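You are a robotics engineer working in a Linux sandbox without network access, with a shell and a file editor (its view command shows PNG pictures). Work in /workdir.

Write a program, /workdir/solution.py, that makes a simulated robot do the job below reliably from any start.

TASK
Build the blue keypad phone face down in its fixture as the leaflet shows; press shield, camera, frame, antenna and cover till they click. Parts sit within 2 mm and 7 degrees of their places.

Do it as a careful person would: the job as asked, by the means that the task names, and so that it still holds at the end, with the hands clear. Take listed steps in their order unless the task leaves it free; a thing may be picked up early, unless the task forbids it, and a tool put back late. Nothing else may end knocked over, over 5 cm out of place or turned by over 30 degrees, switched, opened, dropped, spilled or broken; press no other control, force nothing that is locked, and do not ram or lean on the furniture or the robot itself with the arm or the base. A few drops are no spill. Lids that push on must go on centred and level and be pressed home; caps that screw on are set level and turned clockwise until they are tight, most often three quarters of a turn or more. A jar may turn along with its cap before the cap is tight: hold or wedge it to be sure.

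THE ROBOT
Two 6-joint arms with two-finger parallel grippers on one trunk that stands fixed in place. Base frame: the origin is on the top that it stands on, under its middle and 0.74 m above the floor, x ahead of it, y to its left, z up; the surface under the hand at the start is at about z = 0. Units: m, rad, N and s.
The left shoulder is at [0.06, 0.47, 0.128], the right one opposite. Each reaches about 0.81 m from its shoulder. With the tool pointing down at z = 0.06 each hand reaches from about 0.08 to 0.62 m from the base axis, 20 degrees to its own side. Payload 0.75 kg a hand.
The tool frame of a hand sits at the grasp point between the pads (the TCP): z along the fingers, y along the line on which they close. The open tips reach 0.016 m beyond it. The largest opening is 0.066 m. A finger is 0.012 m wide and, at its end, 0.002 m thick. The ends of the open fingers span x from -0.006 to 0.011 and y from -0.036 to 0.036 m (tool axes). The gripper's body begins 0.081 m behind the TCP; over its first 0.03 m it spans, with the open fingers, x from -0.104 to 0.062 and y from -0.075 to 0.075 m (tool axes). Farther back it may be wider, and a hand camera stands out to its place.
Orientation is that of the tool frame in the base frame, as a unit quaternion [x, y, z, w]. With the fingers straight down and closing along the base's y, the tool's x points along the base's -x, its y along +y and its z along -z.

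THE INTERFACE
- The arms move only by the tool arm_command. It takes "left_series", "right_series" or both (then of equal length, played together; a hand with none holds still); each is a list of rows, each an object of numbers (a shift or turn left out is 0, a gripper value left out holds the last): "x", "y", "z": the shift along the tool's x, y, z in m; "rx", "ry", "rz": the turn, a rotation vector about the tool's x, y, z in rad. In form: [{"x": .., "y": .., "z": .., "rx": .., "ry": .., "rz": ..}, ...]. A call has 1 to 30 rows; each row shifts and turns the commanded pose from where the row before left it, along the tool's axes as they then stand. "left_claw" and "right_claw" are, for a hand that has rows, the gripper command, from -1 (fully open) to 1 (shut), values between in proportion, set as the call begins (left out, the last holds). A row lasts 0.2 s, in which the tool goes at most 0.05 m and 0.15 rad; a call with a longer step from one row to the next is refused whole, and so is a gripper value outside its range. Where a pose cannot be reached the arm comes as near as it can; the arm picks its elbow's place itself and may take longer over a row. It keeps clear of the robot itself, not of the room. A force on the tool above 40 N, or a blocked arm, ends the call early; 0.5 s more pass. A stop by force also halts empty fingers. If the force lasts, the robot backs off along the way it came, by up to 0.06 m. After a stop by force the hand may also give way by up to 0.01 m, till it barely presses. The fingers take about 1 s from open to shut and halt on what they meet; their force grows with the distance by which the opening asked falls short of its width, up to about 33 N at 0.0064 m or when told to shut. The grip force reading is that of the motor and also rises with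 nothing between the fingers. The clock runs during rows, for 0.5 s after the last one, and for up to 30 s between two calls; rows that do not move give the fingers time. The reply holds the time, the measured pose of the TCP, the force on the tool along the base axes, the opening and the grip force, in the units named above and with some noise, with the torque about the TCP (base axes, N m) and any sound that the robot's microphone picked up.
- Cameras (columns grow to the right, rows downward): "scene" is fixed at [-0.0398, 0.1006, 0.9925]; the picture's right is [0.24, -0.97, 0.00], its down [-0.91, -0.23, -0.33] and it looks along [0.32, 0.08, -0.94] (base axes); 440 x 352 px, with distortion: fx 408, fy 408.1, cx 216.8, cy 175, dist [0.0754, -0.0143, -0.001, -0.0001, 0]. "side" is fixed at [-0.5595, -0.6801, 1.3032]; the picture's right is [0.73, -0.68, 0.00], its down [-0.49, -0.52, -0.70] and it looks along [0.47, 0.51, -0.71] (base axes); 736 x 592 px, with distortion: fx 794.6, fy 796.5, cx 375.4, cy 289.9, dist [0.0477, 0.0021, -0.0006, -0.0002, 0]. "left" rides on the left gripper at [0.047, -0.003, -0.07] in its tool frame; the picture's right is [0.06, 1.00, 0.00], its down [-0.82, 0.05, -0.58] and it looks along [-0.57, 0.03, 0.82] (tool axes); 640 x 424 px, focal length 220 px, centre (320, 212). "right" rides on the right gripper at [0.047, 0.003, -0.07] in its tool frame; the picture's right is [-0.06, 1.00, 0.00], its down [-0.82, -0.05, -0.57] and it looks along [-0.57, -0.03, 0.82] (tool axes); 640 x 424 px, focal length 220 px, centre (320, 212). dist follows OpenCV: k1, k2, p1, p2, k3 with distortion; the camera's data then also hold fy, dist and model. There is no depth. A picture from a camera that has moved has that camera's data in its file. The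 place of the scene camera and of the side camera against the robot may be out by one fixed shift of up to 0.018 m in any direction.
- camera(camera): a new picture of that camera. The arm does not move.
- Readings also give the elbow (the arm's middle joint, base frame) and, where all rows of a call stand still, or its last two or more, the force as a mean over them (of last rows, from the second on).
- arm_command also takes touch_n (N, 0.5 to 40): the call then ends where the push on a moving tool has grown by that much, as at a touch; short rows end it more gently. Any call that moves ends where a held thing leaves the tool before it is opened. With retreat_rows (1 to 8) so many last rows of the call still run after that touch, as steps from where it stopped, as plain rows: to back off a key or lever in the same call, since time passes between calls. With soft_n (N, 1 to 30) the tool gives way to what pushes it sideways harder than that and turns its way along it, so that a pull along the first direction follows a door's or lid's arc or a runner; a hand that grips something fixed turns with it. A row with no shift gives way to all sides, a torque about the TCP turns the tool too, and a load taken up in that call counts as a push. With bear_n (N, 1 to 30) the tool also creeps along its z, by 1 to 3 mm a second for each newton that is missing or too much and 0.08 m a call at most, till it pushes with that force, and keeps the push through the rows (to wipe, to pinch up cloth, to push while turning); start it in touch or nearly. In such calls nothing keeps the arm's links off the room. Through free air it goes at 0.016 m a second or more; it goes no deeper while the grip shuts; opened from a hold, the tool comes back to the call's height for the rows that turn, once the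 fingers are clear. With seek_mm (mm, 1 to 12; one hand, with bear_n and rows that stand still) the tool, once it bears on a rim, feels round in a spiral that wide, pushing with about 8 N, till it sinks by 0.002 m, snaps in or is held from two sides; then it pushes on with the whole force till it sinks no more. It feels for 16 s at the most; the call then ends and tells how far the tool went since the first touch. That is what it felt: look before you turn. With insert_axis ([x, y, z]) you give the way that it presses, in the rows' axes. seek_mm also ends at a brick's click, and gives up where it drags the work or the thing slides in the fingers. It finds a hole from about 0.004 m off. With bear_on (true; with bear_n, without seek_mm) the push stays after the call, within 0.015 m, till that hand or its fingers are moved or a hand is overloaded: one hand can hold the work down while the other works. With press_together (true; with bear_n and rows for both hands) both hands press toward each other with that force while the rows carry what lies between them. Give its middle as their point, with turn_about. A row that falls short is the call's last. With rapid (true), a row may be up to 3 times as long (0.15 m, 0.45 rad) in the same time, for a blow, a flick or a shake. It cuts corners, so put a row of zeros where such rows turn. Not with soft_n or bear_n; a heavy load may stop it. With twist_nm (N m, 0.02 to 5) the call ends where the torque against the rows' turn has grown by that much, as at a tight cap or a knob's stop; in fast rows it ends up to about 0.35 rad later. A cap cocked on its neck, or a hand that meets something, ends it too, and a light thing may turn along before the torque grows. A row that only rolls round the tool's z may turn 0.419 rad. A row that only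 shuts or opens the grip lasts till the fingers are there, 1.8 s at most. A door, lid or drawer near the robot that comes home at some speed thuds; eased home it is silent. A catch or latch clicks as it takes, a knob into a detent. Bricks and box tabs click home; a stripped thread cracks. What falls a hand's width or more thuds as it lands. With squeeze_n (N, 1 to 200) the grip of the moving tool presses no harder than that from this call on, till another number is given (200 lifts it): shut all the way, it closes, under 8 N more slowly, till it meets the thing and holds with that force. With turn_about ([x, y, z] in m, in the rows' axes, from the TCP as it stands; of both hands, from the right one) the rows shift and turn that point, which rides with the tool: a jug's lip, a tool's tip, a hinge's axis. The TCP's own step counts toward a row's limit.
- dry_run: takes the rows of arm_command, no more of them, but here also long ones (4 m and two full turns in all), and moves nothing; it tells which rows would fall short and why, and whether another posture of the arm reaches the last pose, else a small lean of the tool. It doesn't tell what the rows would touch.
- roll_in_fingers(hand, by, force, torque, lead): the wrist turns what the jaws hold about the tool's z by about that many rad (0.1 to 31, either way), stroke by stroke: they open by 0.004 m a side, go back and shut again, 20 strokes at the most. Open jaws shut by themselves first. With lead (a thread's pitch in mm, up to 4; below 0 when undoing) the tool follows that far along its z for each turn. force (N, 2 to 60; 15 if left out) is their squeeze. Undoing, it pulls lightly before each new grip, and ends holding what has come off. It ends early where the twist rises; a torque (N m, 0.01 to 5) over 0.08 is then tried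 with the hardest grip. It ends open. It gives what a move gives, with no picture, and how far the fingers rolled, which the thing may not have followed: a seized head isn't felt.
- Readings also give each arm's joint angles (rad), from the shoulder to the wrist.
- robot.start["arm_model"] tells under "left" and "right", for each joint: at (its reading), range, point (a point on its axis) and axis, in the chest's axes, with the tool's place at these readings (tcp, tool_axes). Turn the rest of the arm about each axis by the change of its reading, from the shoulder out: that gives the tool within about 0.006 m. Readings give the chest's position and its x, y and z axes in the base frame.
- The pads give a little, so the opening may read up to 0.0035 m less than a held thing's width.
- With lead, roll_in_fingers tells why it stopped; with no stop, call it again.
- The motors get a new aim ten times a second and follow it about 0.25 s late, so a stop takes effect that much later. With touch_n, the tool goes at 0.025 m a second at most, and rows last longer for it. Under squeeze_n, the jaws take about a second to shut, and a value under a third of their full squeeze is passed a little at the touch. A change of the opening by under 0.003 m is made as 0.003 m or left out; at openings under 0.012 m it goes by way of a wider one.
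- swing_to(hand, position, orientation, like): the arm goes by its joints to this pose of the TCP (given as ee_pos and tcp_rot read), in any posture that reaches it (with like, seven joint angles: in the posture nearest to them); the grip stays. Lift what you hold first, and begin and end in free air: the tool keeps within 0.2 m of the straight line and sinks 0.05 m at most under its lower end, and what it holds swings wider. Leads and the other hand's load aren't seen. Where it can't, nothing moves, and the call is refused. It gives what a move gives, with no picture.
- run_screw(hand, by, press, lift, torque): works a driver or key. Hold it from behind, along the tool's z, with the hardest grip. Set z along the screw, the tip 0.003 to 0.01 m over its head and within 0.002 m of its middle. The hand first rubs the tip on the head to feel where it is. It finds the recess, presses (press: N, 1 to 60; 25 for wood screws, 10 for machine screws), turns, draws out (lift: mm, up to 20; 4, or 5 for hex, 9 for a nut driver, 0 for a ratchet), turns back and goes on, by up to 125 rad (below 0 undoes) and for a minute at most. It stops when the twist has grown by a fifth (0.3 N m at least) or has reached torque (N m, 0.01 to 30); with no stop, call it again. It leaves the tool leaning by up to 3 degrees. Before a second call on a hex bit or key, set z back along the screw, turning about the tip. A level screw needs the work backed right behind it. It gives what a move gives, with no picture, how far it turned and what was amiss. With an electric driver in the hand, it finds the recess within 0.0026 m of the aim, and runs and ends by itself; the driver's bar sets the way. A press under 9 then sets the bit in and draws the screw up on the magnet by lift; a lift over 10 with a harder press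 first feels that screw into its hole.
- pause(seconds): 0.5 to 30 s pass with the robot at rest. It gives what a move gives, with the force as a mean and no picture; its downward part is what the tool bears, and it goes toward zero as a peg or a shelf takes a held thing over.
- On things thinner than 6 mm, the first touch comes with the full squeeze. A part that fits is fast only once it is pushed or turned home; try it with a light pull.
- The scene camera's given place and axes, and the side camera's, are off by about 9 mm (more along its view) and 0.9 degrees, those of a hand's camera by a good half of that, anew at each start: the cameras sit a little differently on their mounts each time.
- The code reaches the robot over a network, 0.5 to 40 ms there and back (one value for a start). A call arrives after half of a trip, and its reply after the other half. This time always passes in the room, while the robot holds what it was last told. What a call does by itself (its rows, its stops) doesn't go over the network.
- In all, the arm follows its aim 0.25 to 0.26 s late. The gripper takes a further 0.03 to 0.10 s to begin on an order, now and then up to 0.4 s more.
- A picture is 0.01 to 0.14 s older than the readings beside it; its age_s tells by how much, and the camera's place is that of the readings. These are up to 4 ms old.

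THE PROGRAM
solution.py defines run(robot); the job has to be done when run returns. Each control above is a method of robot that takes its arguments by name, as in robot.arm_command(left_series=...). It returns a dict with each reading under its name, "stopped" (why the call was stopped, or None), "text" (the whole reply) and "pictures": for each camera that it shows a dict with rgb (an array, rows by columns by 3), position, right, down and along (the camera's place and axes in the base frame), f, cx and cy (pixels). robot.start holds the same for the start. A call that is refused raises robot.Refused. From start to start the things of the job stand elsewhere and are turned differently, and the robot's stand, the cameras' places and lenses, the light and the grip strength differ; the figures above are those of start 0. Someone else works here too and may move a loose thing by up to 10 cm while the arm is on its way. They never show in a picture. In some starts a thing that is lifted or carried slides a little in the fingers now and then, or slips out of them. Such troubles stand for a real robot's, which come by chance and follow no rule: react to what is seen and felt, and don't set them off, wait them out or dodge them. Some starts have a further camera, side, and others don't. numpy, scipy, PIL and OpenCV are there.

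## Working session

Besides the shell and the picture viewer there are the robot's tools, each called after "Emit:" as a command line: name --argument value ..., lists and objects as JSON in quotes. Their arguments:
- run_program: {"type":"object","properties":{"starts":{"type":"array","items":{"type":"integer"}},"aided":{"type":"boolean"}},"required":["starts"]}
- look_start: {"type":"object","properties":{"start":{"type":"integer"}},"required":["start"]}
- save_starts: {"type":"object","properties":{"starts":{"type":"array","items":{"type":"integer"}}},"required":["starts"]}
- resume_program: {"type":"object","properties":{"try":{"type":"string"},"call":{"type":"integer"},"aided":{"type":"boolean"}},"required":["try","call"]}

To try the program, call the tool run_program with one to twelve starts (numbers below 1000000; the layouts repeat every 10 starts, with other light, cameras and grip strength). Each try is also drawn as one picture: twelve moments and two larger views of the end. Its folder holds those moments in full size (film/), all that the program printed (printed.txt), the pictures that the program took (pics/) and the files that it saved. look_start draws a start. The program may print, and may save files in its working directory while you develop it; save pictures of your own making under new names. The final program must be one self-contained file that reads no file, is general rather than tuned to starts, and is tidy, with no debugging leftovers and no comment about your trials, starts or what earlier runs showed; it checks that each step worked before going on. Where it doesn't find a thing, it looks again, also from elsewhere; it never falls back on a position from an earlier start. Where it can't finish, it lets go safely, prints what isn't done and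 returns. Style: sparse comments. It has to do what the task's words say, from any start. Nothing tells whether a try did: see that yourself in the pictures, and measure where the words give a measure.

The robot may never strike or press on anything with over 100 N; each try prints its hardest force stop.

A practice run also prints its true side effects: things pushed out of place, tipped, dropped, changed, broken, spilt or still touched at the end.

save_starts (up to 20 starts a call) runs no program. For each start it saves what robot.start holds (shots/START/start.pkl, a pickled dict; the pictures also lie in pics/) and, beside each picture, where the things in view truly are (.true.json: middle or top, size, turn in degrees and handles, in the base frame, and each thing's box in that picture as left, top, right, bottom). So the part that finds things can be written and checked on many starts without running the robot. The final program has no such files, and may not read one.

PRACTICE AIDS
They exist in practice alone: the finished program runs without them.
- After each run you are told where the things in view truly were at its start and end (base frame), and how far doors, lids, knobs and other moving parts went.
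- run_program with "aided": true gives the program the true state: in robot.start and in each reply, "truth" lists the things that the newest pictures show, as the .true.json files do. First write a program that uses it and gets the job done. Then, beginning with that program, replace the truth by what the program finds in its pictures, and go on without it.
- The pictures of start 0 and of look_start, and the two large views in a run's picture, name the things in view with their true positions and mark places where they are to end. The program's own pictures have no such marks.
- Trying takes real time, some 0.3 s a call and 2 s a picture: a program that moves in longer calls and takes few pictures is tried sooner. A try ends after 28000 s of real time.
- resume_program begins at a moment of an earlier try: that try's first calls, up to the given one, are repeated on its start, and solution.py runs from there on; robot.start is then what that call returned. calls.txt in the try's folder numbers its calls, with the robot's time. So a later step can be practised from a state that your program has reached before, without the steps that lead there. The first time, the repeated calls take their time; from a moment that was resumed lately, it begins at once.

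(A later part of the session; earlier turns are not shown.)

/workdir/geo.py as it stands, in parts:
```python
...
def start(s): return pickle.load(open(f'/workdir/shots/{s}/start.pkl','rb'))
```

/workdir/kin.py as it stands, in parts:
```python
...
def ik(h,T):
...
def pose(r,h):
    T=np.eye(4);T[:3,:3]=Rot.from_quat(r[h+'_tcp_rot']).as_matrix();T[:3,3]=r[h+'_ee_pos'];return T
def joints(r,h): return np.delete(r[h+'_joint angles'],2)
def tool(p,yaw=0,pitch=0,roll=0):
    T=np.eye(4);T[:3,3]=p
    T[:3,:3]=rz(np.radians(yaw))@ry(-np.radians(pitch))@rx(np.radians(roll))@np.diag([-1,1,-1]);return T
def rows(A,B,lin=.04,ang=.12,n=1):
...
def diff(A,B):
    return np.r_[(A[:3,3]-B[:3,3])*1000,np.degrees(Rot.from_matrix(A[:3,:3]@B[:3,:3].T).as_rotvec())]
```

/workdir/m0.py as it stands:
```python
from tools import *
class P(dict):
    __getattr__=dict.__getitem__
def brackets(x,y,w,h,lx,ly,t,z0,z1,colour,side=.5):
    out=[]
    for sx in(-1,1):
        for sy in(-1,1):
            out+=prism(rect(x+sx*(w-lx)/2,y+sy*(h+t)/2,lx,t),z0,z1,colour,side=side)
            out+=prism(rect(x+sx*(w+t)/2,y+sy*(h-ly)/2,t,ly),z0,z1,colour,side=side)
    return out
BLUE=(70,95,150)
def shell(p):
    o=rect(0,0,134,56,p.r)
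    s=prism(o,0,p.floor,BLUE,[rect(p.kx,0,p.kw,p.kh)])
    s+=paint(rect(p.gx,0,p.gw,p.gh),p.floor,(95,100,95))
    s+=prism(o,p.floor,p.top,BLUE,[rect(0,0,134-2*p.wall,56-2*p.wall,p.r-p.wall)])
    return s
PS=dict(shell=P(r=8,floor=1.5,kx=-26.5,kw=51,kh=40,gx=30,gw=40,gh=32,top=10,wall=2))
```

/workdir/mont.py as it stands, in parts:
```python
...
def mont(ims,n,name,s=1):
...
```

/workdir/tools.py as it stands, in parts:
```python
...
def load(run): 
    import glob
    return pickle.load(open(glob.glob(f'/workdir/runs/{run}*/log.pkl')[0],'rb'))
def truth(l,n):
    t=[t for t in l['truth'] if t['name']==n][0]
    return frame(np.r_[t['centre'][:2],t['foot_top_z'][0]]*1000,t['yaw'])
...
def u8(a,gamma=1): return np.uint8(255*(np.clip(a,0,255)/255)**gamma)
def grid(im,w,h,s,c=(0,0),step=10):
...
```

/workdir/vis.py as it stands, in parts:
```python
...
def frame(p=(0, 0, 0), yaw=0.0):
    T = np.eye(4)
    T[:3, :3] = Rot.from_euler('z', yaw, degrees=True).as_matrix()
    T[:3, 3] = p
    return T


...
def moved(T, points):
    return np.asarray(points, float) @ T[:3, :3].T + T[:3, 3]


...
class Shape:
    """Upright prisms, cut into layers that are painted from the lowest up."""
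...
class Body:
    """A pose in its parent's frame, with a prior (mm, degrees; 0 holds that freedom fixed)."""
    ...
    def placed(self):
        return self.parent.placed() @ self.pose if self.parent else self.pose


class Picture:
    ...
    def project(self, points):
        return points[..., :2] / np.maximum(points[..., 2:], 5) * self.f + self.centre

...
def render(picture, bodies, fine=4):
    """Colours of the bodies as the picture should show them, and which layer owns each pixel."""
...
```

View /workdir/v/a.png

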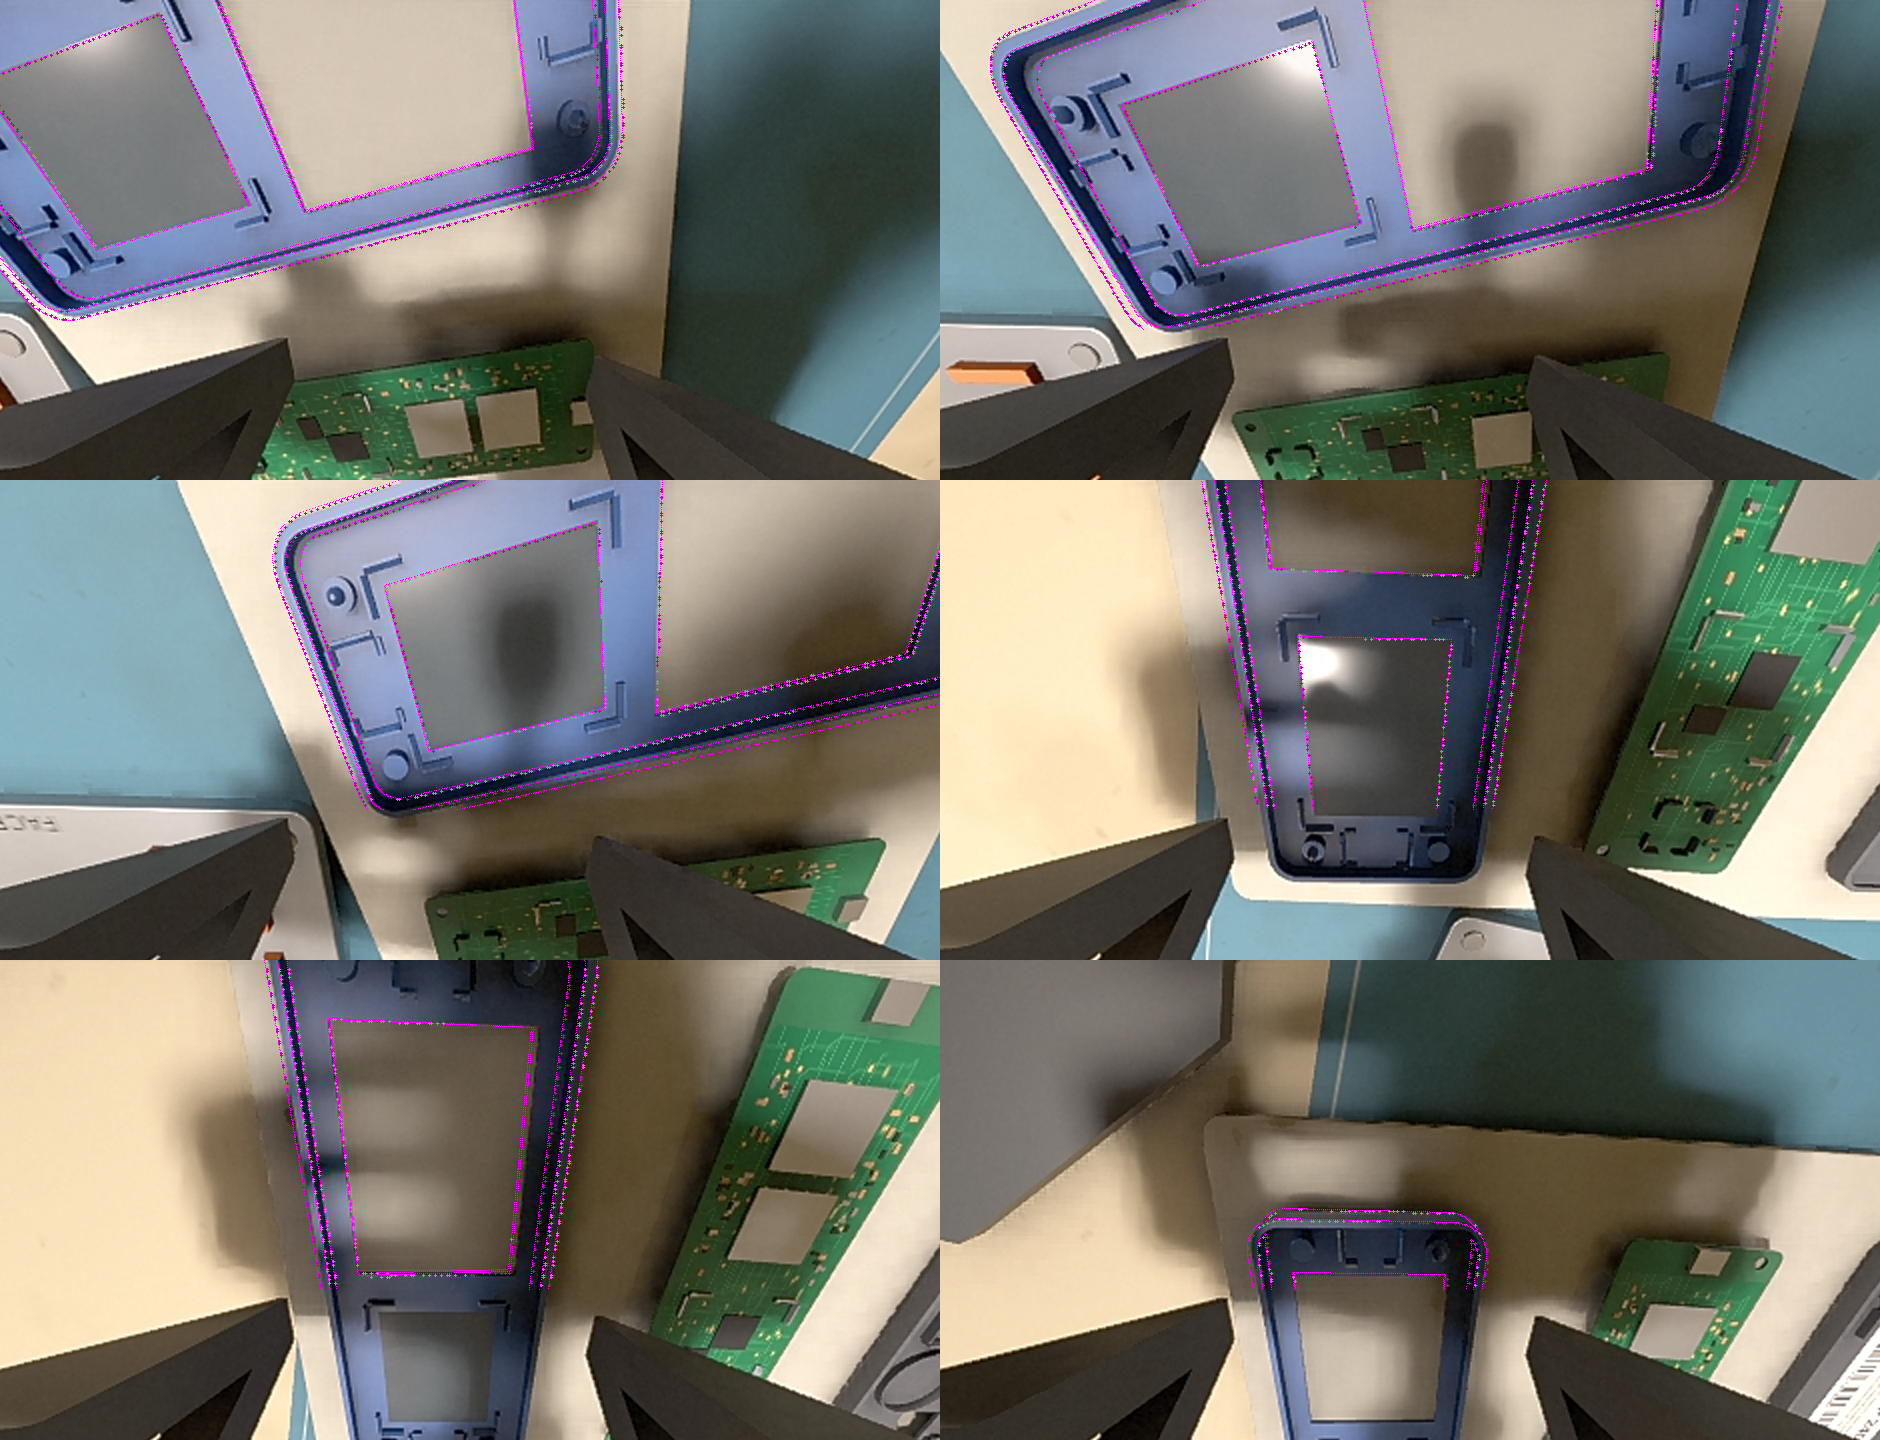

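```bash
cd /workdir; cat > dev.py <<'E'
import pickle
np.set_printoptions(precision=2,suppress=True,linewidth=200)
class Dev:
    def __init__(s,robot):
        s.robot=robot;s.cmd={h:pose(robot.start,h) for h in('left','right')};s.log=[];s.r=robot.start
        s.truth={t['name']:t for t in robot.start.get('truth',[])}
    def go(s,h,T,lin=.04,n=1,quiet=True,**k):
        q=ik(h,T)
        if q is None or q[2]<.3: print('unreachable',h,T[:3,3]);return None
        R=rows(s.cmd[h],T,lin=lin,n=n)
        s.cmd[h]=T
        for i in range(0,len(R),30):
            r=s.robot.arm_command(**{h+'_series':R[i:i+30]},**k)
            if r['stopped']:
                print('STOP',r['stopped'],q);s.cmd[h]=pose(r,h);break
        s.r=r
        if not quiet: print(h,r['time'],T[:3,3]*1000,diff(pose(r,h),T),(joints(r,h)-q)*1000,r['stopped'],r[h+'_force'])
        return r
    def claw(s,h,w,**k):
        s.r=s.robot.arm_command(**{h+'_series':[{}],h+'_claw':float(np.clip(1-w/33,-1,1))},**k);return s.r
    def shot(s,h,tag):
        r=s.robot.camera(camera=h);s.log.append(dict(tag=tag,hand=h,pic=r['pictures'][h],r={k:v for k,v in s.r.items() if k!='pictures'},truth=r.get('truth'),cmd=dict(s.cmd)))
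    def save(s): pickle.dump(s.log,open('log.pkl','wb'))
E
cat > e5.py <<'E'
def run(robot):
    d=Dev(robot)
    def view(h,tag,c,yaw,pitch,ang,z=.05,roll=0):
        T=tool([0,0,z],yaw,pitch,roll);o=T[:3,:3]@[.047,0,-.07]
        ray=T[:3,:3]@[-np.sin(np.radians(ang)),0,np.cos(np.radians(ang))]
        T[:2,3]=np.array(c[:2])-o[:2]-ray[:2]*(.015-z-o[2])/ray[2]
        q=ik(h,T);q0=ik(h,d.cmd[h])
        if q is None or q[2]<.4 or abs(q[5])>2.9 or abs(q[5]-q0[5])>3 or abs(q[3])>1.2 or q[1]<-.9: print('skip',tag,yaw,pitch,q);return
        if d.go(h,T,lin=.05) is None: return
        print(tag,yaw,pitch,q,diff(pose(d.r,h),T))
        d.shot(h,tag)
    t=d.truth
    d.go('right',tool([.25,-.25,.2],0))
    def at(n,x):
        a=np.radians(t[n]['yaw']);return np.array(t[n]['centre'][:2])+x*np.array([np.cos(a),np.sin(a)])
    names=[n for n in ['front shell','green main board','inner frame','back cover'] if n in t]
    for yaw,pitch,ang in[(0,0,14),(90,0,15),(170,0,14),(-90,0,15)]:
        if yaw==-90:
            d.go('left',tool([.35,.35,.1],45));d.go('left',tool([.35,.35,.1],-45))
        for n in names:
            for x in (-40,40): view('left',n,at(n,x/1000),t[n]['yaw']+90+yaw,pitch,ang)
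        names=names[::-1]
    d.go('left',tool([.3,.25,.1],-90))
    for yaw,pitch,ang,z,y in[(-90,0,15,.05,.22),(-90,0,15,.05,.12),(-90,15,15,.07,.17),(-45,0,12,.06,.17),(0,0,12,.08,.17),(0,25,14,.05,.17),(0,0,15,.04,.22),(0,0,15,.04,.12),(45,0,15,.06,.17),(90,0,15,.05,.22),(90,0,18,.05,.13)]:
        view('left','fixture',[.30,y],yaw,pitch,ang,z)
    d.go('left',tool([.3,.25,.12],0))
    A=tool([.27,.08,.15],0,0,-80)
    d.go('left',tool([.3,.25,.15],0,0,-80))
    d.save()
E
cat kin.py dev.py e5.py > solution.py; python3 - <<'E'
import sys; sys.path.insert(0,'/workdir')
from kin import *
print(tool([.3,.25,.15],0,0,-80), ik('left',tool([.3,.25,.15],0,0,-80)))
E
sed -i '/A=tool(\[.27/d; /0,0,-80/d' e5.py; cat kin.py dev.py e5.py > solution.py
```

```text
[[-1.          0.          0.          0.3       ]
 [ 0.          0.17364818 -0.98480775  0.25      ]
 [ 0.         -0.98480775 -0.17364818  0.15      ]
 [ 0.          0.          0.          1.        ]] [ 0.09691993  0.01536866  2.4971111   1.54516792  1.37303043 -0.9306548 ]
```

Emit:
run_program --starts '[2,3]' --aided true

```text
start 2: the program ran to its end; ended at 63 s after 81 calls; force stops 0; side effects: none; picture: runs/007_start2/film.png
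truly, at the start (base frame, m): front shell middle [0.231, 0.444, 0.018], turned -89.0 degrees; green main board middle [0.315, 0.442, 0.015], turned -93.0 degrees; display module middle [0.159, -0.067, 0.015], turned -74.0 degrees; key sheet middle [0.18, -0.156, 0.016], turned -80.0 degrees; earpiece middle [0.222, -0.038, 0.015], turned -77.0 degrees; microphone middle [0.232, -0.081, 0.015], turned -77.0 degrees; ringer speaker middle [0.281, -0.028, 0.016], turned -77.0 degrees; vibration motor middle [0.294, -0.083, 0.016], turned -77.0 degrees; torch lamp middle [0.305, -0.131, 0.016], turned -77.0 degrees; white battery middle [0.369, -0.098, 0.016], turned -74.0 degrees; shield can middle [0.243, -0.129, 0.015], turned -73.0 degrees; camera module middle [0.254, -0.176, 0.018], turned -77.0 degrees; inner frame middle [0.399, 0.441, 0.011], turned -90.0 degrees; antenna block middle [0.349, -0.012, 0.016], turned -80.0 degrees; back cover middle [0.483, 0.439, 0.011], turned -92.0 degrees; parts board middle [0.27, -0.094, 0.007], turned -77.0 degrees
truly, at the end (base frame, m): front shell middle [0.231, 0.444, 0.018], turned -89.0 degrees; green main board middle [0.315, 0.442, 0.015], turned -93.0 degrees; display module middle [0.159, -0.067, 0.015], turned -74.0 degrees; key sheet middle [0.18, -0.156, 0.016], turned -80.0 degrees; earpiece middle [0.222, -0.038, 0.015], turned -77.0 degrees; microphone middle [0.232, -0.081, 0.015], turned -77.0 degrees; ringer speaker middle [0.281, -0.028, 0.016], turned -77.0 degrees; vibration motor middle [0.294, -0.083, 0.016], turned -77.0 degrees; torch lamp middle [0.305, -0.131, 0.016], turned -77.0 degrees; white battery middle [0.369, -0.098, 0.016], turned -74.0 degrees; shield can middle [0.243, -0.129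, 0.015], turned -73.0 degrees; camera module middle [0.254, -0.176, 0.018], turned -77.0 degrees; inner frame middle [0.399, 0.441, 0.011], turned -90.0 degrees; antenna block middle [0.349, -0.012, 0.016], turned -80.0 degrees; back cover middle [0.483, 0.439, 0.011], turned -92.0 degrees; parts board middle [0.357, 0.442, 0.007], turned -91.0 degrees
truly, parts that move: brown mailer left inner wall turns from 90 (shut) to 0 (open) degrees: 0 at the start, 0 to 0 on the way, 0 at the end
 11.43 -17.56   3.2   -0.72  -1.38  -6.68]
front shell 91.0 0 [ 0.27 -0.41  2.61 -0.    0.94  1.86] [-0.47  2.43 -0.3  -0.16 -0.   -0.03]
front shell 171.0 0 [-0.11 -0.52  2.69 -0.    0.97  2.87] [ 2.16 -2.35 -0.1  -0.26 -0.44 -0.76]
skip front shell 171.0 0 [ 0.39 -0.47  2.65 -0.    0.95 -2.91]
green main board 167.0 0 [-0.07 -0.19  2.43 -0.    0.91  2.84] [-1.51  0.57  0.5  -0.34  0.04  0.94]
skip green main board 167.0 0 [ 0.27 -0.18  2.42 -0.    0.91 -3.1 ]
skip inner frame 170.0 0 [-0.05  0.05  2.14 -0.    0.95  2.92]
skip inner frame 170.0 0 [ 0.2   0.07  2.12 -0.    0.95 -3.11]
back cover 168.0 0 [-0.03  0.29  1.8  -0.    1.05  2.9 ] [-3.73  2.6   0.5  -0.22  0.14 -0.06]
skip back cover 168.0 0 [ 0.16  0.3   1.79 -0.    1.06  3.1 ]
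back cover -92.0 0 [ 0.02  0.35  1.71 -0.    1.08 -1.58] [-4.24 -0.92  1.3  -0.32  0.33  0.38]
back cover -92.0 0 [ 0.21  0.37  1.68 -0.    1.1  -1.4 ] [-3.55  1.03 -1.   -0.32  0.33 -0.11]
inner frame -90.0 0 [ 0.02  0.11  2.07 -0.    0.97 -1.55] [-1.1  -1.23 -0.5  -0.16  0.65  0.16]
inner frame -90.0 0 [ 0.25  0.14  2.02 -0.    0.98 -1.32] [-5.2   1.37  1.5  -0.16  0.32 -0.16]
green main board -93.0 0 [ 0.03 -0.13  2.37 -0.    0.91 -1.6 ] [ 0.29 -1.61  0.1  -0.15  0.33  0.08]
green main board -93.0 0 [ 0.33 -0.1   2.33 -0.    0.91 -1.29] [-3.72  1.48  0.7  -0.24  0.09  0.  ]
front shell -89.0 0 [ 0.03 -0.44  2.63 -0.    0.94 -1.52] [ 2.07 -1.73  0.3  -0.24 -0.41  0.21]
front shell -89.0 0 [ 0.46 -0.35  2.57 -0.    0.92 -1.1 ] [-0.43  2.16 -1.2   0.08 -0.08  0.13]
fixture -90 0 [ 0.84  0.17  1.98 -0.    0.99 -0.73] [2.1  4.27 0.6  0.73 0.24 0.16]
fixture -90 0 [ 0.99  0.4   1.63 -0.    1.11 -0.58] [ 1.1   5.77 -3.6   0.49 -0.16 -0.16]
fixture -90 15 [ 0.8   0.1   2.02  0.24  0.84 -0.92] [ 1.6   0.15 -4.6   1.19 -0.14  0.18]
fixture -45 0 [ 0.89  0.28  1.77 -0.    1.09  0.1 ] [ 1.45  4.25  0.4   0.53 -0.22 -0.03]
fixture 0 0 [ 0.86  0.22  1.79 -0.    1.13  0.86] [ 0.8   0.   -4.5   0.92  0.23 -0.57]
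fixture 0 25 [ 1.07  0.15  2.08 -0.56  0.77  1.45] [ 2.55  1.9  -2.1   0.98  0.4   0.34]
fixture 0 0 [ 0.76  0.19  1.99 -0.    0.96  0.76] [-0.54  2.8   0.9   0.69 -0.69  0.11]
fixture 0 0 [ 0.93  0.4   1.66 -0.    1.08  0.93] [-0.04  4.5   0.2   0.8  -0.23 -0.34]
fixture 45 0 [ 0.85  0.21  1.88 -0.    1.05  1.64] [ 0.05 -0.45 -2.7   0.98  0.03 -0.69]
fixture 90 0 [ 0.77  0.09  2.09 -0.    0.96  2.34] [ 0.4  -0.57 -0.6   0.89  0.08 -0.65]
fixture 90 0 [ 0.94  0.3   1.79 -0.    1.05  2.51] [-0.6   3.82  1.8   0.73 -0.24  0.  ]

start 3: the program ran to its end; ended at 64 s after 81 calls; force stops 0; side effects: none; picture: runs/007_start3/film.png
truly, at the start (base frame, m): front shell middle [0.22, 0.403, 0.018], turned -103.0 degrees; green main board middle [0.301, 0.381, 0.015], turned -107.0 degrees; display module middle [0.231, 0.047, 0.015], turned -113.0 degrees; key sheet middle [0.19, -0.036, 0.016], turned -119.0 degrees; earpiece middle [0.298, 0.03, 0.015], turned -116.0 degrees; microphone middle [0.279, -0.01, 0.015], turned -116.0 degrees; ringer speaker middle [0.35, 0.0, 0.016], turned -116.0 degrees; vibration motor middle [0.326, -0.051, 0.016], turned -116.0 degrees; torch lamp middle [0.304, -0.096, 0.016], turned -116.0 degrees; white battery middle [0.375, -0.11, 0.016], turned -113.0 degrees; shield can middle [0.257, -0.055, 0.015], turned -112.0 degrees; camera module middle [0.236, -0.098, 0.018], turned -116.0 degrees; inner frame middle [0.382, 0.359, 0.011], turned -104.0 degrees; antenna block middle [0.413, -0.031, 0.016], turned -119.0 degrees; back cover middle [0.463, 0.338, 0.011], turned -106.0 degrees; parts board middle [0.3, -0.045, 0.007], turned -116.0 degrees
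truly, at the end (base frame, m): front shell middle [0.22, 0.403, 0.018], turned -103.0 degrees; green main board middle [0.301, 0.381, 0.015], turned -107.0 degrees; display module middle [0.231, 0.047, 0.015], turned -113.0 degrees; key sheet middle [0.19, -0.036, 0.016], turned -119.0 degrees; earpiece middle [0.298, 0.03, 0.015], turned -116.0 degrees; microphone middle [0.279, -0.01, 0.015], turned -116.0 degrees; ringer speaker middle [0.35, 0.0, 0.016], turned -116.0 degrees; vibration motor middle [0.326, -0.051, 0.016], turned -116.0 degrees; torch lamp middle [0.304, -0.096, 0.016], turned -116.0 degrees; white battery middle [0.375, -0.11, 0.016], turned -113.0 degrees; shield can middle [0.257, -0.055, 0.015], turned -112.0 degrees; camera module middle [0.236, -0.098, 0.018], turned -116.0 degrees; inner frame middle [0.382, 0.359, 0.011], turned -104.0 degrees; antenna block middle [0.413, -0.031, 0.016], turned -119.0 degrees; back cover middle [0.463, 0.338, 0.011], turned -106.0 degrees; parts board middle [0.342, 0.37, 0.007], turned -105.0 degrees
truly, parts that move: brown mailer left inner wall turns from 90 (shut) to 0 (open) degrees: 0 at the start, 0 to 0 on the way, 0 at the end
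.9 ]
green main board 153.0 0 [ 0.17 -0.19  2.43 -0.    0.91  2.84] [ -64.64 -113.2    -0.1     0.59   -0.14  -64.13]
skip green main board 153.0 0 [ 0.51 -0.18  2.41 -0.    0.91 -3.1 ]
skip inner frame 156.0 0 [ 0.2   0.05  2.14 -0.    0.95  2.92]
skip inner frame 156.0 0 [ 0.45  0.07  2.12 -0.    0.95 -3.11]
back cover 154.0 0 [ 0.21  0.29  1.8  -0.    1.05  2.9 ] [-191.21 -232.68    0.1     0.62   -0.02  -64.49]
skip back cover 154.0 0 [ 0.41  0.3   1.79 -0.    1.06  3.1 ]
back cover -106.0 0 [ 0.27  0.35  1.71 -0.    1.08 -1.58] [-225.33 -231.92   -2.3     0.97    0.12  -63.67]
back cover -106.0 0 [ 0.45  0.37  1.68 -0.    1.1  -1.4 ] [-277.57 -170.72   -5.6     1.21    0.    -64.24]
inner frame -104.0 0 [ 0.27  0.11  2.06 -0.    0.97 -1.55] [-156.61 -174.31   -3.      0.79    0.16  -63.94]
inner frame -104.0 0 [ 0.5   0.14  2.02 -0.    0.98 -1.32] [-214.76 -112.08   -2.9     0.85   -0.1   -64.18]
green main board -107.0 0 [ 0.27 -0.13  2.36 -0.    0.91 -1.6 ] [ -92.18 -115.11   -0.5     0.63   -0.44  -64.05]
green main board -107.0 0 [ 0.58 -0.1   2.33 -0.    0.91 -1.29] [-145.09  -50.31   -0.9     0.5    -0.68  -64.17]
front shell -103.0 0 [ 0.27 -0.43  2.63 -0.    0.94 -1.52] [-24.55 -54.69   0.6    0.28  -0.55 -64.37]
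front shell -103.0 0 [ 0.7  -0.35  2.57 -0.    0.92 -1.09] [ -8.76  24.26   0.3    0.28  -0.55 -64.37]
STOP stopped in row 3 (left hand): the arm was blocked (upper arm on something outside); the commanded pose is now the measured one [ 0.74 -0.02  2.03 -0.    1.12 -0.83]
fixture -90 0 [ 0.84  0.17  1.98 -0.    0.99 -0.73] [-3.4   5.77 -5.5   0.73  0.57 -0.16]
fixture -90 0 [ 0.99  0.4   1.63 -0.    1.11 -0.58] [-3.4   6.47 -6.6   1.05  0.41 -0.32]
fixture -90 15 [ 0.8   0.1   2.02  0.24  0.84 -0.92] [-1.2   0.35 -8.1   1.51  0.69  0.24]
fixture -45 0 [ 0.89  0.28  1.77 -0.    1.09  0.1 ] [-1.95  5.05 -5.4   0.71  0.82 -0.03]
fixture 0 0 [ 0.86  0.22  1.79 -0.    1.13  0.86] [-1.6  -0.4  -9.5   1.03  1.03 -0.92]
fixture 0 25 [ 1.07  0.15  2.08 -0.56  0.77  1.45] [-0.15  2.1  -6.2   1.09  1.1   0.36]
fixture 0 0 [ 0.76  0.19  1.99 -0.    0.96  0.76] [-4.14  3.5  -3.1   0.92  0.23 -0.23]
fixture 0 0 [ 0.93  0.4   1.66 -0.    1.08  0.93] [-2.74  4.7  -4.9   0.92  0.46 -0.57]
fixture 45 0 [ 0.85  0.21  1.88 -0.    1.05  1.64] [-2.55 -0.15 -7.5   1.03  0.8  -0.69]
fixture 90 0 [ 0.77  0.09  2.09 -0.    0.96  2.34] [-1.9  -1.27 -4.2   0.65  0.81 -0.65]
fixture 90 0 [ 0.94  0.3   1.79 -0.    1.05  2.51] [-3.5   4.12 -2.9   0.65  0.49 -0.16]
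```

```bash
cd /workdir; head -30 runs/007_start3/printed.txt; python3 - <<'E'
import pickle,numpy as np
L=pickle.load(open('runs/007_start3/log.pkl','rb'))
for l in L[14:19]: print(l['tag'],l['r']['text'][:600],'\n')
E
```

```text
front shell -13.0 0 [ 0.17 -0.35  2.57 -0.    0.92 -0.06] [ 3.82 -2.59  5.2  -0.33 -0.88  0.03]
front shell -13.0 0 [ 0.57 -0.31  2.53 -0.    0.92  0.35] [-1.59  3.46 -1.3   0.    0.    0.03]
green main board -17.0 0 [ 0.21 -0.07  2.29 -0.    0.92 -0.09] [-4.41 -1.16  0.1  -0.1   0.13  0.2 ]
green main board -17.0 0 [ 0.49 -0.05  2.27 -0.    0.92  0.19] [-2.62  1.64  0.1   0.13  0.1  -0.14]
inner frame -14.0 0 [ 0.22  0.17  1.98 -0.    0.99 -0.03] [-3.68 -2.07 -0.4   0.04  0.34  0.11]
inner frame -14.0 0 [ 0.44  0.19  1.96 -0.    1.    0.19] [-2.03 -0.05 -0.1   0.26  0.2  -0.25]
back cover -16.0 0 [ 0.22  0.41  1.61 -0.    1.12 -0.05] [-3.54 -0.81 -0.9  -0.16  0.49  0.26]
back cover -16.0 0 [ 0.4   0.42  1.59 -0.    1.13  0.12] [-1.99  0.79 -1.   -0.05  0.47 -0.21]
back cover 74.0 0 [ 0.18  0.35  1.7  -0.    1.09  1.47] [ 0.77 -2.48 -5.7   0.11  0.8  -0.51]
back cover 74.0 0 [ 0.37  0.35  1.7  -0.    1.09  1.66] [-0.27 -0.88 -5.9   0.43  0.76 -0.42]
inner frame 76.0 0 [ 0.16  0.11  2.06 -0.    0.97  1.49] [ 2.26 -2.52 -3.2  -0.03  0.41  0.03]
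inner frame 76.0 0 [ 0.39  0.12  2.05 -0.    0.97  1.72] [-1.09  0.51 -2.9   0.04  0.32 -0.29]
green main board 73.0 0 [ 0.13 -0.12  2.35 -0.    0.91  1.4 ] [ 1.79 -2.39 -0.6  -0.16  0.02 -0.09]
green main board 73.0 0 [ 0.44 -0.13  2.36 -0.    0.91  1.71] [ 0.98  0.31  0.1   0.16 -0.02 -0.25]
front shell 77.0 0 [ 0.06 -0.43  2.63 -0.    0.94  1.4 ] [ 3.76 -3.86  1.8  -0.31 -0.54 -0.24]
front shell 77.0 0 [ 0.51 -0.41  2.61 -0.    0.94  1.86] [-2.45  1.19  0.4  -0.25 -0.05 -0.07]
front shell 157.0 0 [ 0.13 -0.52  2.69 -0.    0.97  2.87] [  6.67 -57.11   2.1    0.07  -0.26 -64.81]
skip front shell 157.0 0 [ 0.64 -0.46  2.65 -0.    0.95 -2.9 ]
green main board 153.0 0 [ 0.17 -0.19  2.43 -0.    0.91  2.84] [ -64.64 -113.2    -0.1     0.59   -0.14  -64.13]
skip green main board 153.0 0 [ 0.51 -0.18  2.41 -0.    0.91 -3.1 ]
skip inner frame 156.0 0 [ 0.2   0.05  2.14 -0.    0.95  2.92]
skip inner frame 156.0 0 [ 0.45  0.07  2.12 -0.    0.95 -3.11]
back cover 154.0 0 [ 0.21  0.29  1.8  -0.    1.05  2.9 ] [-191.21 -232.68    0.1     0.62   -0.02  -64.49]
skip back cover 154.0 0 [ 0.41  0.3   1.79 -0.    1.06  3.1 ]
back cover -106.0 0 [ 0.27  0.35  1.71 -0.    1.08 -1.58] [-225.33 -231.92   -2.3     0.97    0.12  -63.67]
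back cover -106.0 0 [ 0.45  0.37  1.68 -0.    1.1  -1.4 ] [-277.57 -170.72   -5.6     1.21    0.    -64.24]
inner frame -104.0 0 [ 0.27  0.11  2.06 -0.    0.97 -1.55] [-156.61 -174.31   -3.      0.79    0.16  -63.94]
inner frame -104.0 0 [ 0.5   0.14  2.02 -0.    0.98 -1.32] [-214.76 -112.08   -2.9     0.85   -0.1   -64.18]
green main board -107.0 0 [ 0.27 -0.13  2.36 -0.    0.91 -1.6 ] [ -92.18 -115.11   -0.5     0.63   -0.44  -64.05]
green main board -107.0 0 [ 0.58 -0.1   2.33 -0.    0.91 -1.29] [-145.09  -50.31   -0.9     0.5    -0.68  -64.17]
front shell time: 20.8
left_ee_pos: [0.237, 0.4565, 0.0518]
left_tcp_rot: [-0.621, 0.784, -0.005, 0.002]
left_force: [2.6, -0.5, 0.0]
left_ft_torque: [-0.01, -0.06, 0.01]
left_gripper_width: 0.066
left_gripper_force: 0.0
left_joint angles: [0.07, -0.422, 0.0, 2.613, 0.007, 0.939, 1.405]
left_elbow: [-0.0078, 0.475, 0.4259]
right_ee_pos: [0.2492, -0.2508, 0.1998]
right_tcp_rot: [-0.002, 1.0, 0.005, -0.002]
right_force: [1.2, 1.2, -0.1]
right_ft_torque: [-0.02, -0.03, -0.03]
right_gripper_width: 0.066
right_gripper_force: 0.0
right_joint angles: [0.852, -0.227, 0.0, 1.911, 0.01, 1.452, 0.846]
right_elbow: [ 

front shell time: 21.8
left_ee_pos: [0.2128, 0.3836, 0.0504]
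left_tcp_rot: [-0.622, 0.783, -0.002, -0.001]
left_force: [-3.0, 1.3, -0.8]
left_ft_torque: [0.06, 0.03, -0.03]
left_gripper_width: 0.066
left_gripper_force: 0.1
left_joint angles: [0.511, -0.419, 0.0, 2.618, 0.003, 0.941, 1.852]
left_elbow: [0.0012, 0.5032, 0.4258]
right_ee_pos: [0.2492, -0.2509, 0.1999]
right_tcp_rot: [-0.002, 1.0, 0.005, -0.002]
right_force: [0.6, 1.8, -0.8]
right_ft_torque: [-0.02, -0.01, -0.08]
right_gripper_width: 0.066
right_gripper_force: 0.2
right_joint angles: [0.852, -0.227, 0.0, 1.911, 0.01, 1.452, 0.846]
right_elbow 

front shell time: 22.9
left_ee_pos: [0.2165, 0.393, 0.0521]
left_tcp_rot: [0.72, -0.693, 0.002, -0.001]
left_force: [2.9, -1.5, -0.2]
left_ft_torque: [-0.01, -0.04, -0.06]
left_gripper_width: 0.066
left_gripper_force: 0.1
left_joint angles: [0.457, -0.431, 0.0, 2.62, 0.0, 0.948, 2.068]
left_elbow: [-0.0041, 0.5022, 0.4251]
left hand out of reach, approached as far as the arm can: row 3 (row 3: the arm would meet the robot's body; short by 0.004 m and 0.07 rad)
right_ee_pos: [0.2492, -0.2509, 0.1999]
right_tcp_rot: [-0.002, 1.0, 0.005, -0.002]
right_force: [0.8, 1.4, -0.2]
right_ft_torque: [0.03, -0.05, -0 

green main board time: 23.9
left_ee_pos: [0.2295, 0.3155, 0.0499]
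left_tcp_rot: [-0.7, 0.714, 0.0, 0.005]
left_force: [-2.0, 1.9, -0.3]
left_ft_torque: [0.02, 0.05, -0.01]
left_gripper_width: 0.066
left_gripper_force: 0.1
left_joint angles: [0.747, -0.22, 0.0, 2.452, -0.01, 0.909, 2.306]
left_elbow: [0.054, 0.4749, 0.434]
right_ee_pos: [0.2492, -0.2509, 0.1999]
right_tcp_rot: [-0.002, 1.0, 0.005, -0.002]
right_force: [0.7, 0.8, 0.5]
right_ft_torque: [-0.02, -0.03, -0.03]
right_gripper_width: 0.066
right_gripper_force: 0.0
right_joint angles: [0.852, -0.227, 0.0, 1.911, 0.01, 1.452, 0.846]
right_elbow: [0.0539, 

back cover time: 25.2
left_ee_pos: [0.2641, 0.1529, 0.0501]
left_tcp_rot: [-0.704, 0.71, 0.001, 0.005]
left_force: [-1.7, 3.3, -0.3]
left_ft_torque: [0.01, -0.06, -0.09]
left_gripper_width: 0.066
left_gripper_force: 0.1
left_joint angles: [1.004, 0.218, 0.0, 1.908, -0.01, 1.019, 2.571]
left_elbow: [0.126, 0.3662, 0.408]
right_ee_pos: [0.2492, -0.251, 0.1999]
right_tcp_rot: [-0.002, 1.0, 0.005, -0.002]
right_force: [0.5, 1.5, 0.5]
right_ft_torque: [-0.04, 0.0, -0.04]
right_gripper_width: 0.066
right_gripper_force: 0.0
right_joint angles: [0.852, -0.227, 0.0, 1.913, 0.01, 1.452, 0.846]
right_elbow: [0.0539 
```

```bash
cd /workdir; sed -i "s/if r\['stopped'\]:/if r['stopped'] or 'out of reach' in r['text']:/; s/print('STOP',r\['stopped'\],q)/print('STOP',r['stopped'],[x for x in r['text'].splitlines() if 'reach' in x],q)/" dev.py
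cat > bundle.py <<'E'
from m0 import *
import glob
def loadall(*runs):
    out=[]
    for r in runs:
        for f in sorted(glob.glob(f'/workdir/runs/{r}*/log.pkl')): out+=pickle.load(open(f,'rb'))
    return out
def finger_mask(pic,top=160):
    h,w=pic.hidden.shape
    m=np.zeros((h,w),np.uint8)
    cv2.fillPoly(m,[np.int32([[0,215],[235,top],[262,top+25],[160,423],[0,423]]),np.int32([[639,235],[392,top+5],[368,top+30],[455,423],[639,423]])],1)
    pic.hidden=m
def full(pic,bodies,blur=.65):
    col,own,c,_=render(pic,bodies)
    im=np.full((424,640,3),100,np.float32);im[c[1]:c[1]+col.shape[0],c[0]:c[0]+col.shape[1]]=col
    return cv2.GaussianBlur(im,(0,0),blur)
def prof(im,px,n):
    t=np.arange(-1.5,1.6,.5);g=np.float32(px[:,None]+t[:,None]*n[:,None])
    return cv2.remap(im,g[...,0],g[...,1],cv2.INTER_LINEAR)
def solve(views,builder,p,free,iters=3,reach=(4,2.5),prior=1.5,quiet=False):
    "views: list of (pic, body, other bodies)"
    for it in range(iters):
        S=Shape(builder(p));Ss=[]
        for k in free:
            a=P(p);a[k]+=.2;b=P(p);b[k]-=.2;Ss.append((Shape(builder(a)),Shape(builder(b))))
        A=np.eye(len(free))/prior**2;B=np.zeros(len(free));ms=[]
        for pic,body,others in views:
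            body.shape=S;bs=[body]+others
            res=fit(pic,bs,reach)
            if res is None or body.seen<15: continue
            ms.append(body.match)
            px,n=res['pixels'],res['normals'];im=full(pic,bs)
            g=(prof(im,px+.25*n,n)-prof(im,px-.25*n,n))/.5;gg=(g*g).sum((1,2))+1e-3
            D=[]
            for Sa,Sb in Ss:
                body.shape=Sa;ia=prof(full(pic,bs),px,n);body.shape=Sb;ib=prof(full(pic,bs),px,n)
                D.append(-((ia-ib)*g).sum((1,2))/gg/.4)
            body.shape=S;D=np.array(D).T;w=res['weight'];J=res['J']
            if it<iters-1 and reach[-1]>2.5: pass
            C=(J.T*w)@D;Hi=np.linalg.inv(res['H'])
            A+=(D.T*w)@D-C.T@Hi@C;B+=(D.T*w)@res['residual']-C.T@Hi@((J.T*w)@res['residual'])
        d=np.clip(np.linalg.solve(A,B)*1.3,-1,1);sd=np.sqrt(np.diag(np.linalg.inv(A)))
        for k,x in zip(free,d): p[k]=round(float(p[k]+x),2)
        if not quiet or it==iters-1: print('match %.3f'%np.mean(ms),len(ms),' '.join(f'{k}={p[k]}({s:.2f})' for k,s in zip(free,sd)))
def views_of(L,name,builder,p,tags=None,dz=0,reaches=(12,8,4,2.5),sig=(4,4,3,1.5,1.5,3),minmatch=0):
    out=[];S=Shape(builder(p))
    for l in L:
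        if l['tag'] not in (tags or [name]): continue
        try: T=truth(l,name)@frame((0,0,dz))
        except IndexError: continue
        pic=Picture(l['pic']);finger_mask(pic);cam=Body(None,inv(pic.pose))
        c=pic.project(moved(inv(pic.pose)@T,[[0,0,0]]))[0]
        if not(-50<c[0]<690 and -100<c[1]<330): continue
        b=Body(cam,T,sig,S);r=fit(pic,[b],reaches)
        if r is not None and b.seen>20 and b.match>minmatch: out.append((pic,b,[]))
    return out
def stack(views,z,w,h,s,c=(0,0),maxang=50,norm=True):
    tot=0;ws=0
    for pic,b,_ in views:
        T=b.placed();x,y=np.meshgrid((np.arange(int(w*s))+.5)/s-w/2+c[0],h/2-(np.arange(int(h*s))+.5)/s+c[1])
        Pp=np.stack([x,y,np.full_like(x,z)],-1);Q=moved(T,Pp);g=np.float32(pic.project(Q))
        e=inv(T)[:3,3]-Pp;cos=e[...,2]/np.linalg.norm(e,axis=-1)
        ok=cv2.remap(1-pic.hidden,g[...,0],g[...,1],cv2.INTER_NEAREST)*(cos>np.cos(np.radians(maxang)))*(g[...,0]>2)*(g[...,0]<637)*(g[...,1]>2)
        wt=cv2.GaussianBlur(np.float32(cv2.erode(np.uint8(ok),np.ones((9,9),np.uint8))),(0,0),2)*ok*(100/Q[...,2])**4*cos**6
        im=cv2.remap(pic.rgb,g[...,0],g[...,1],cv2.INTER_CUBIC)
        tot=tot+im*wt[...,None];ws=ws+wt
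    return tot/(ws[...,None]+1e-6)
E
cat > t1.py <<'E'
from bundle import *
L=loadall('003','007_start2')+loadall('007_start3')[:16]
p=PS['shell'];p['top']=7
V=views_of(L,'front shell',shell,p);print([round(float(b.match),2) for _,b,_ in V])
solve(V,shell,p,['r','floor','kx','kw','kh','gx','gw','gh','top','wall'],6)
print([round(float(b.match),2) for _,b,_ in V])
mont([grid(u8(stack(V,z,144,64,10),.7),144,64,10) for z in (p.floor+1,p.top)],1,'a')
E
time python3 t1.py
```

```text
[0.49, 0.55, 0.55, 0.54, 0.52, 0.46, 0.36, 0.41, 0.23, 0.21, 0.15, 0.2, 0.16, 0.45, 0.43, 0.49, 0.52]
match 0.401 17 r=7.63(0.07) floor=1.36(0.06) kx=-26.37(0.06) kw=51.21(0.10) kh=40.67(0.06) gx=30.01(0.07) gw=39.68(0.11) gh=31.72(0.07) top=6.9(0.07) wall=1.76(0.02)
match 0.445 17 r=7.32(0.06) floor=1.18(0.06) kx=-26.2(0.05) kw=51.21(0.08) kh=40.86(0.06) gx=29.97(0.05) gw=39.73(0.07) gh=31.79(0.05) top=6.79(0.06) wall=1.62(0.02)
match 0.456 17 r=7.13(0.06) floor=1.15(0.07) kx=-25.99(0.05) kw=50.9(0.07) kh=40.93(0.06) gx=29.99(0.04) gw=39.8(0.06) gh=31.86(0.05) top=6.79(0.06) wall=1.6(0.02)
match 0.465 17 r=7.06(0.06) floor=1.21(0.06) kx=-25.9(0.04) kw=50.73(0.06) kh=40.93(0.06) gx=30.02(0.04) gw=39.8(0.07) gh=31.83(0.05) top=6.83(0.06) wall=1.61(0.02)
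match 0.465 17 r=6.94(0.06) floor=1.32(0.06) kx=-25.87(0.04) kw=50.78(0.06) kh=40.96(0.05) gx=30.02(0.04) gw=39.76(0.06) gh=31.84(0.05) top=6.9(0.06) wall=1.63(0.02)
match 0.466 17 r=6.96(0.06) floor=1.39(0.05) kx=-25.88(0.04) kw=50.8(0.05) kh=40.95(0.06) gx=30.02(0.04) gw=39.72(0.07) gh=31.84(0.05) top=6.99(0.06) wall=1.63(0.02)
[0.61, 0.64, 0.64, 0.6, 0.61, 0.48, 0.62, 0.49, 0.22, 0.26, 0.18, 0.21, 0.21, 0.54, 0.5, 0.49, 0.61]
real	0m13.427s
user	0m13.451s
sys	0m0.457s
```

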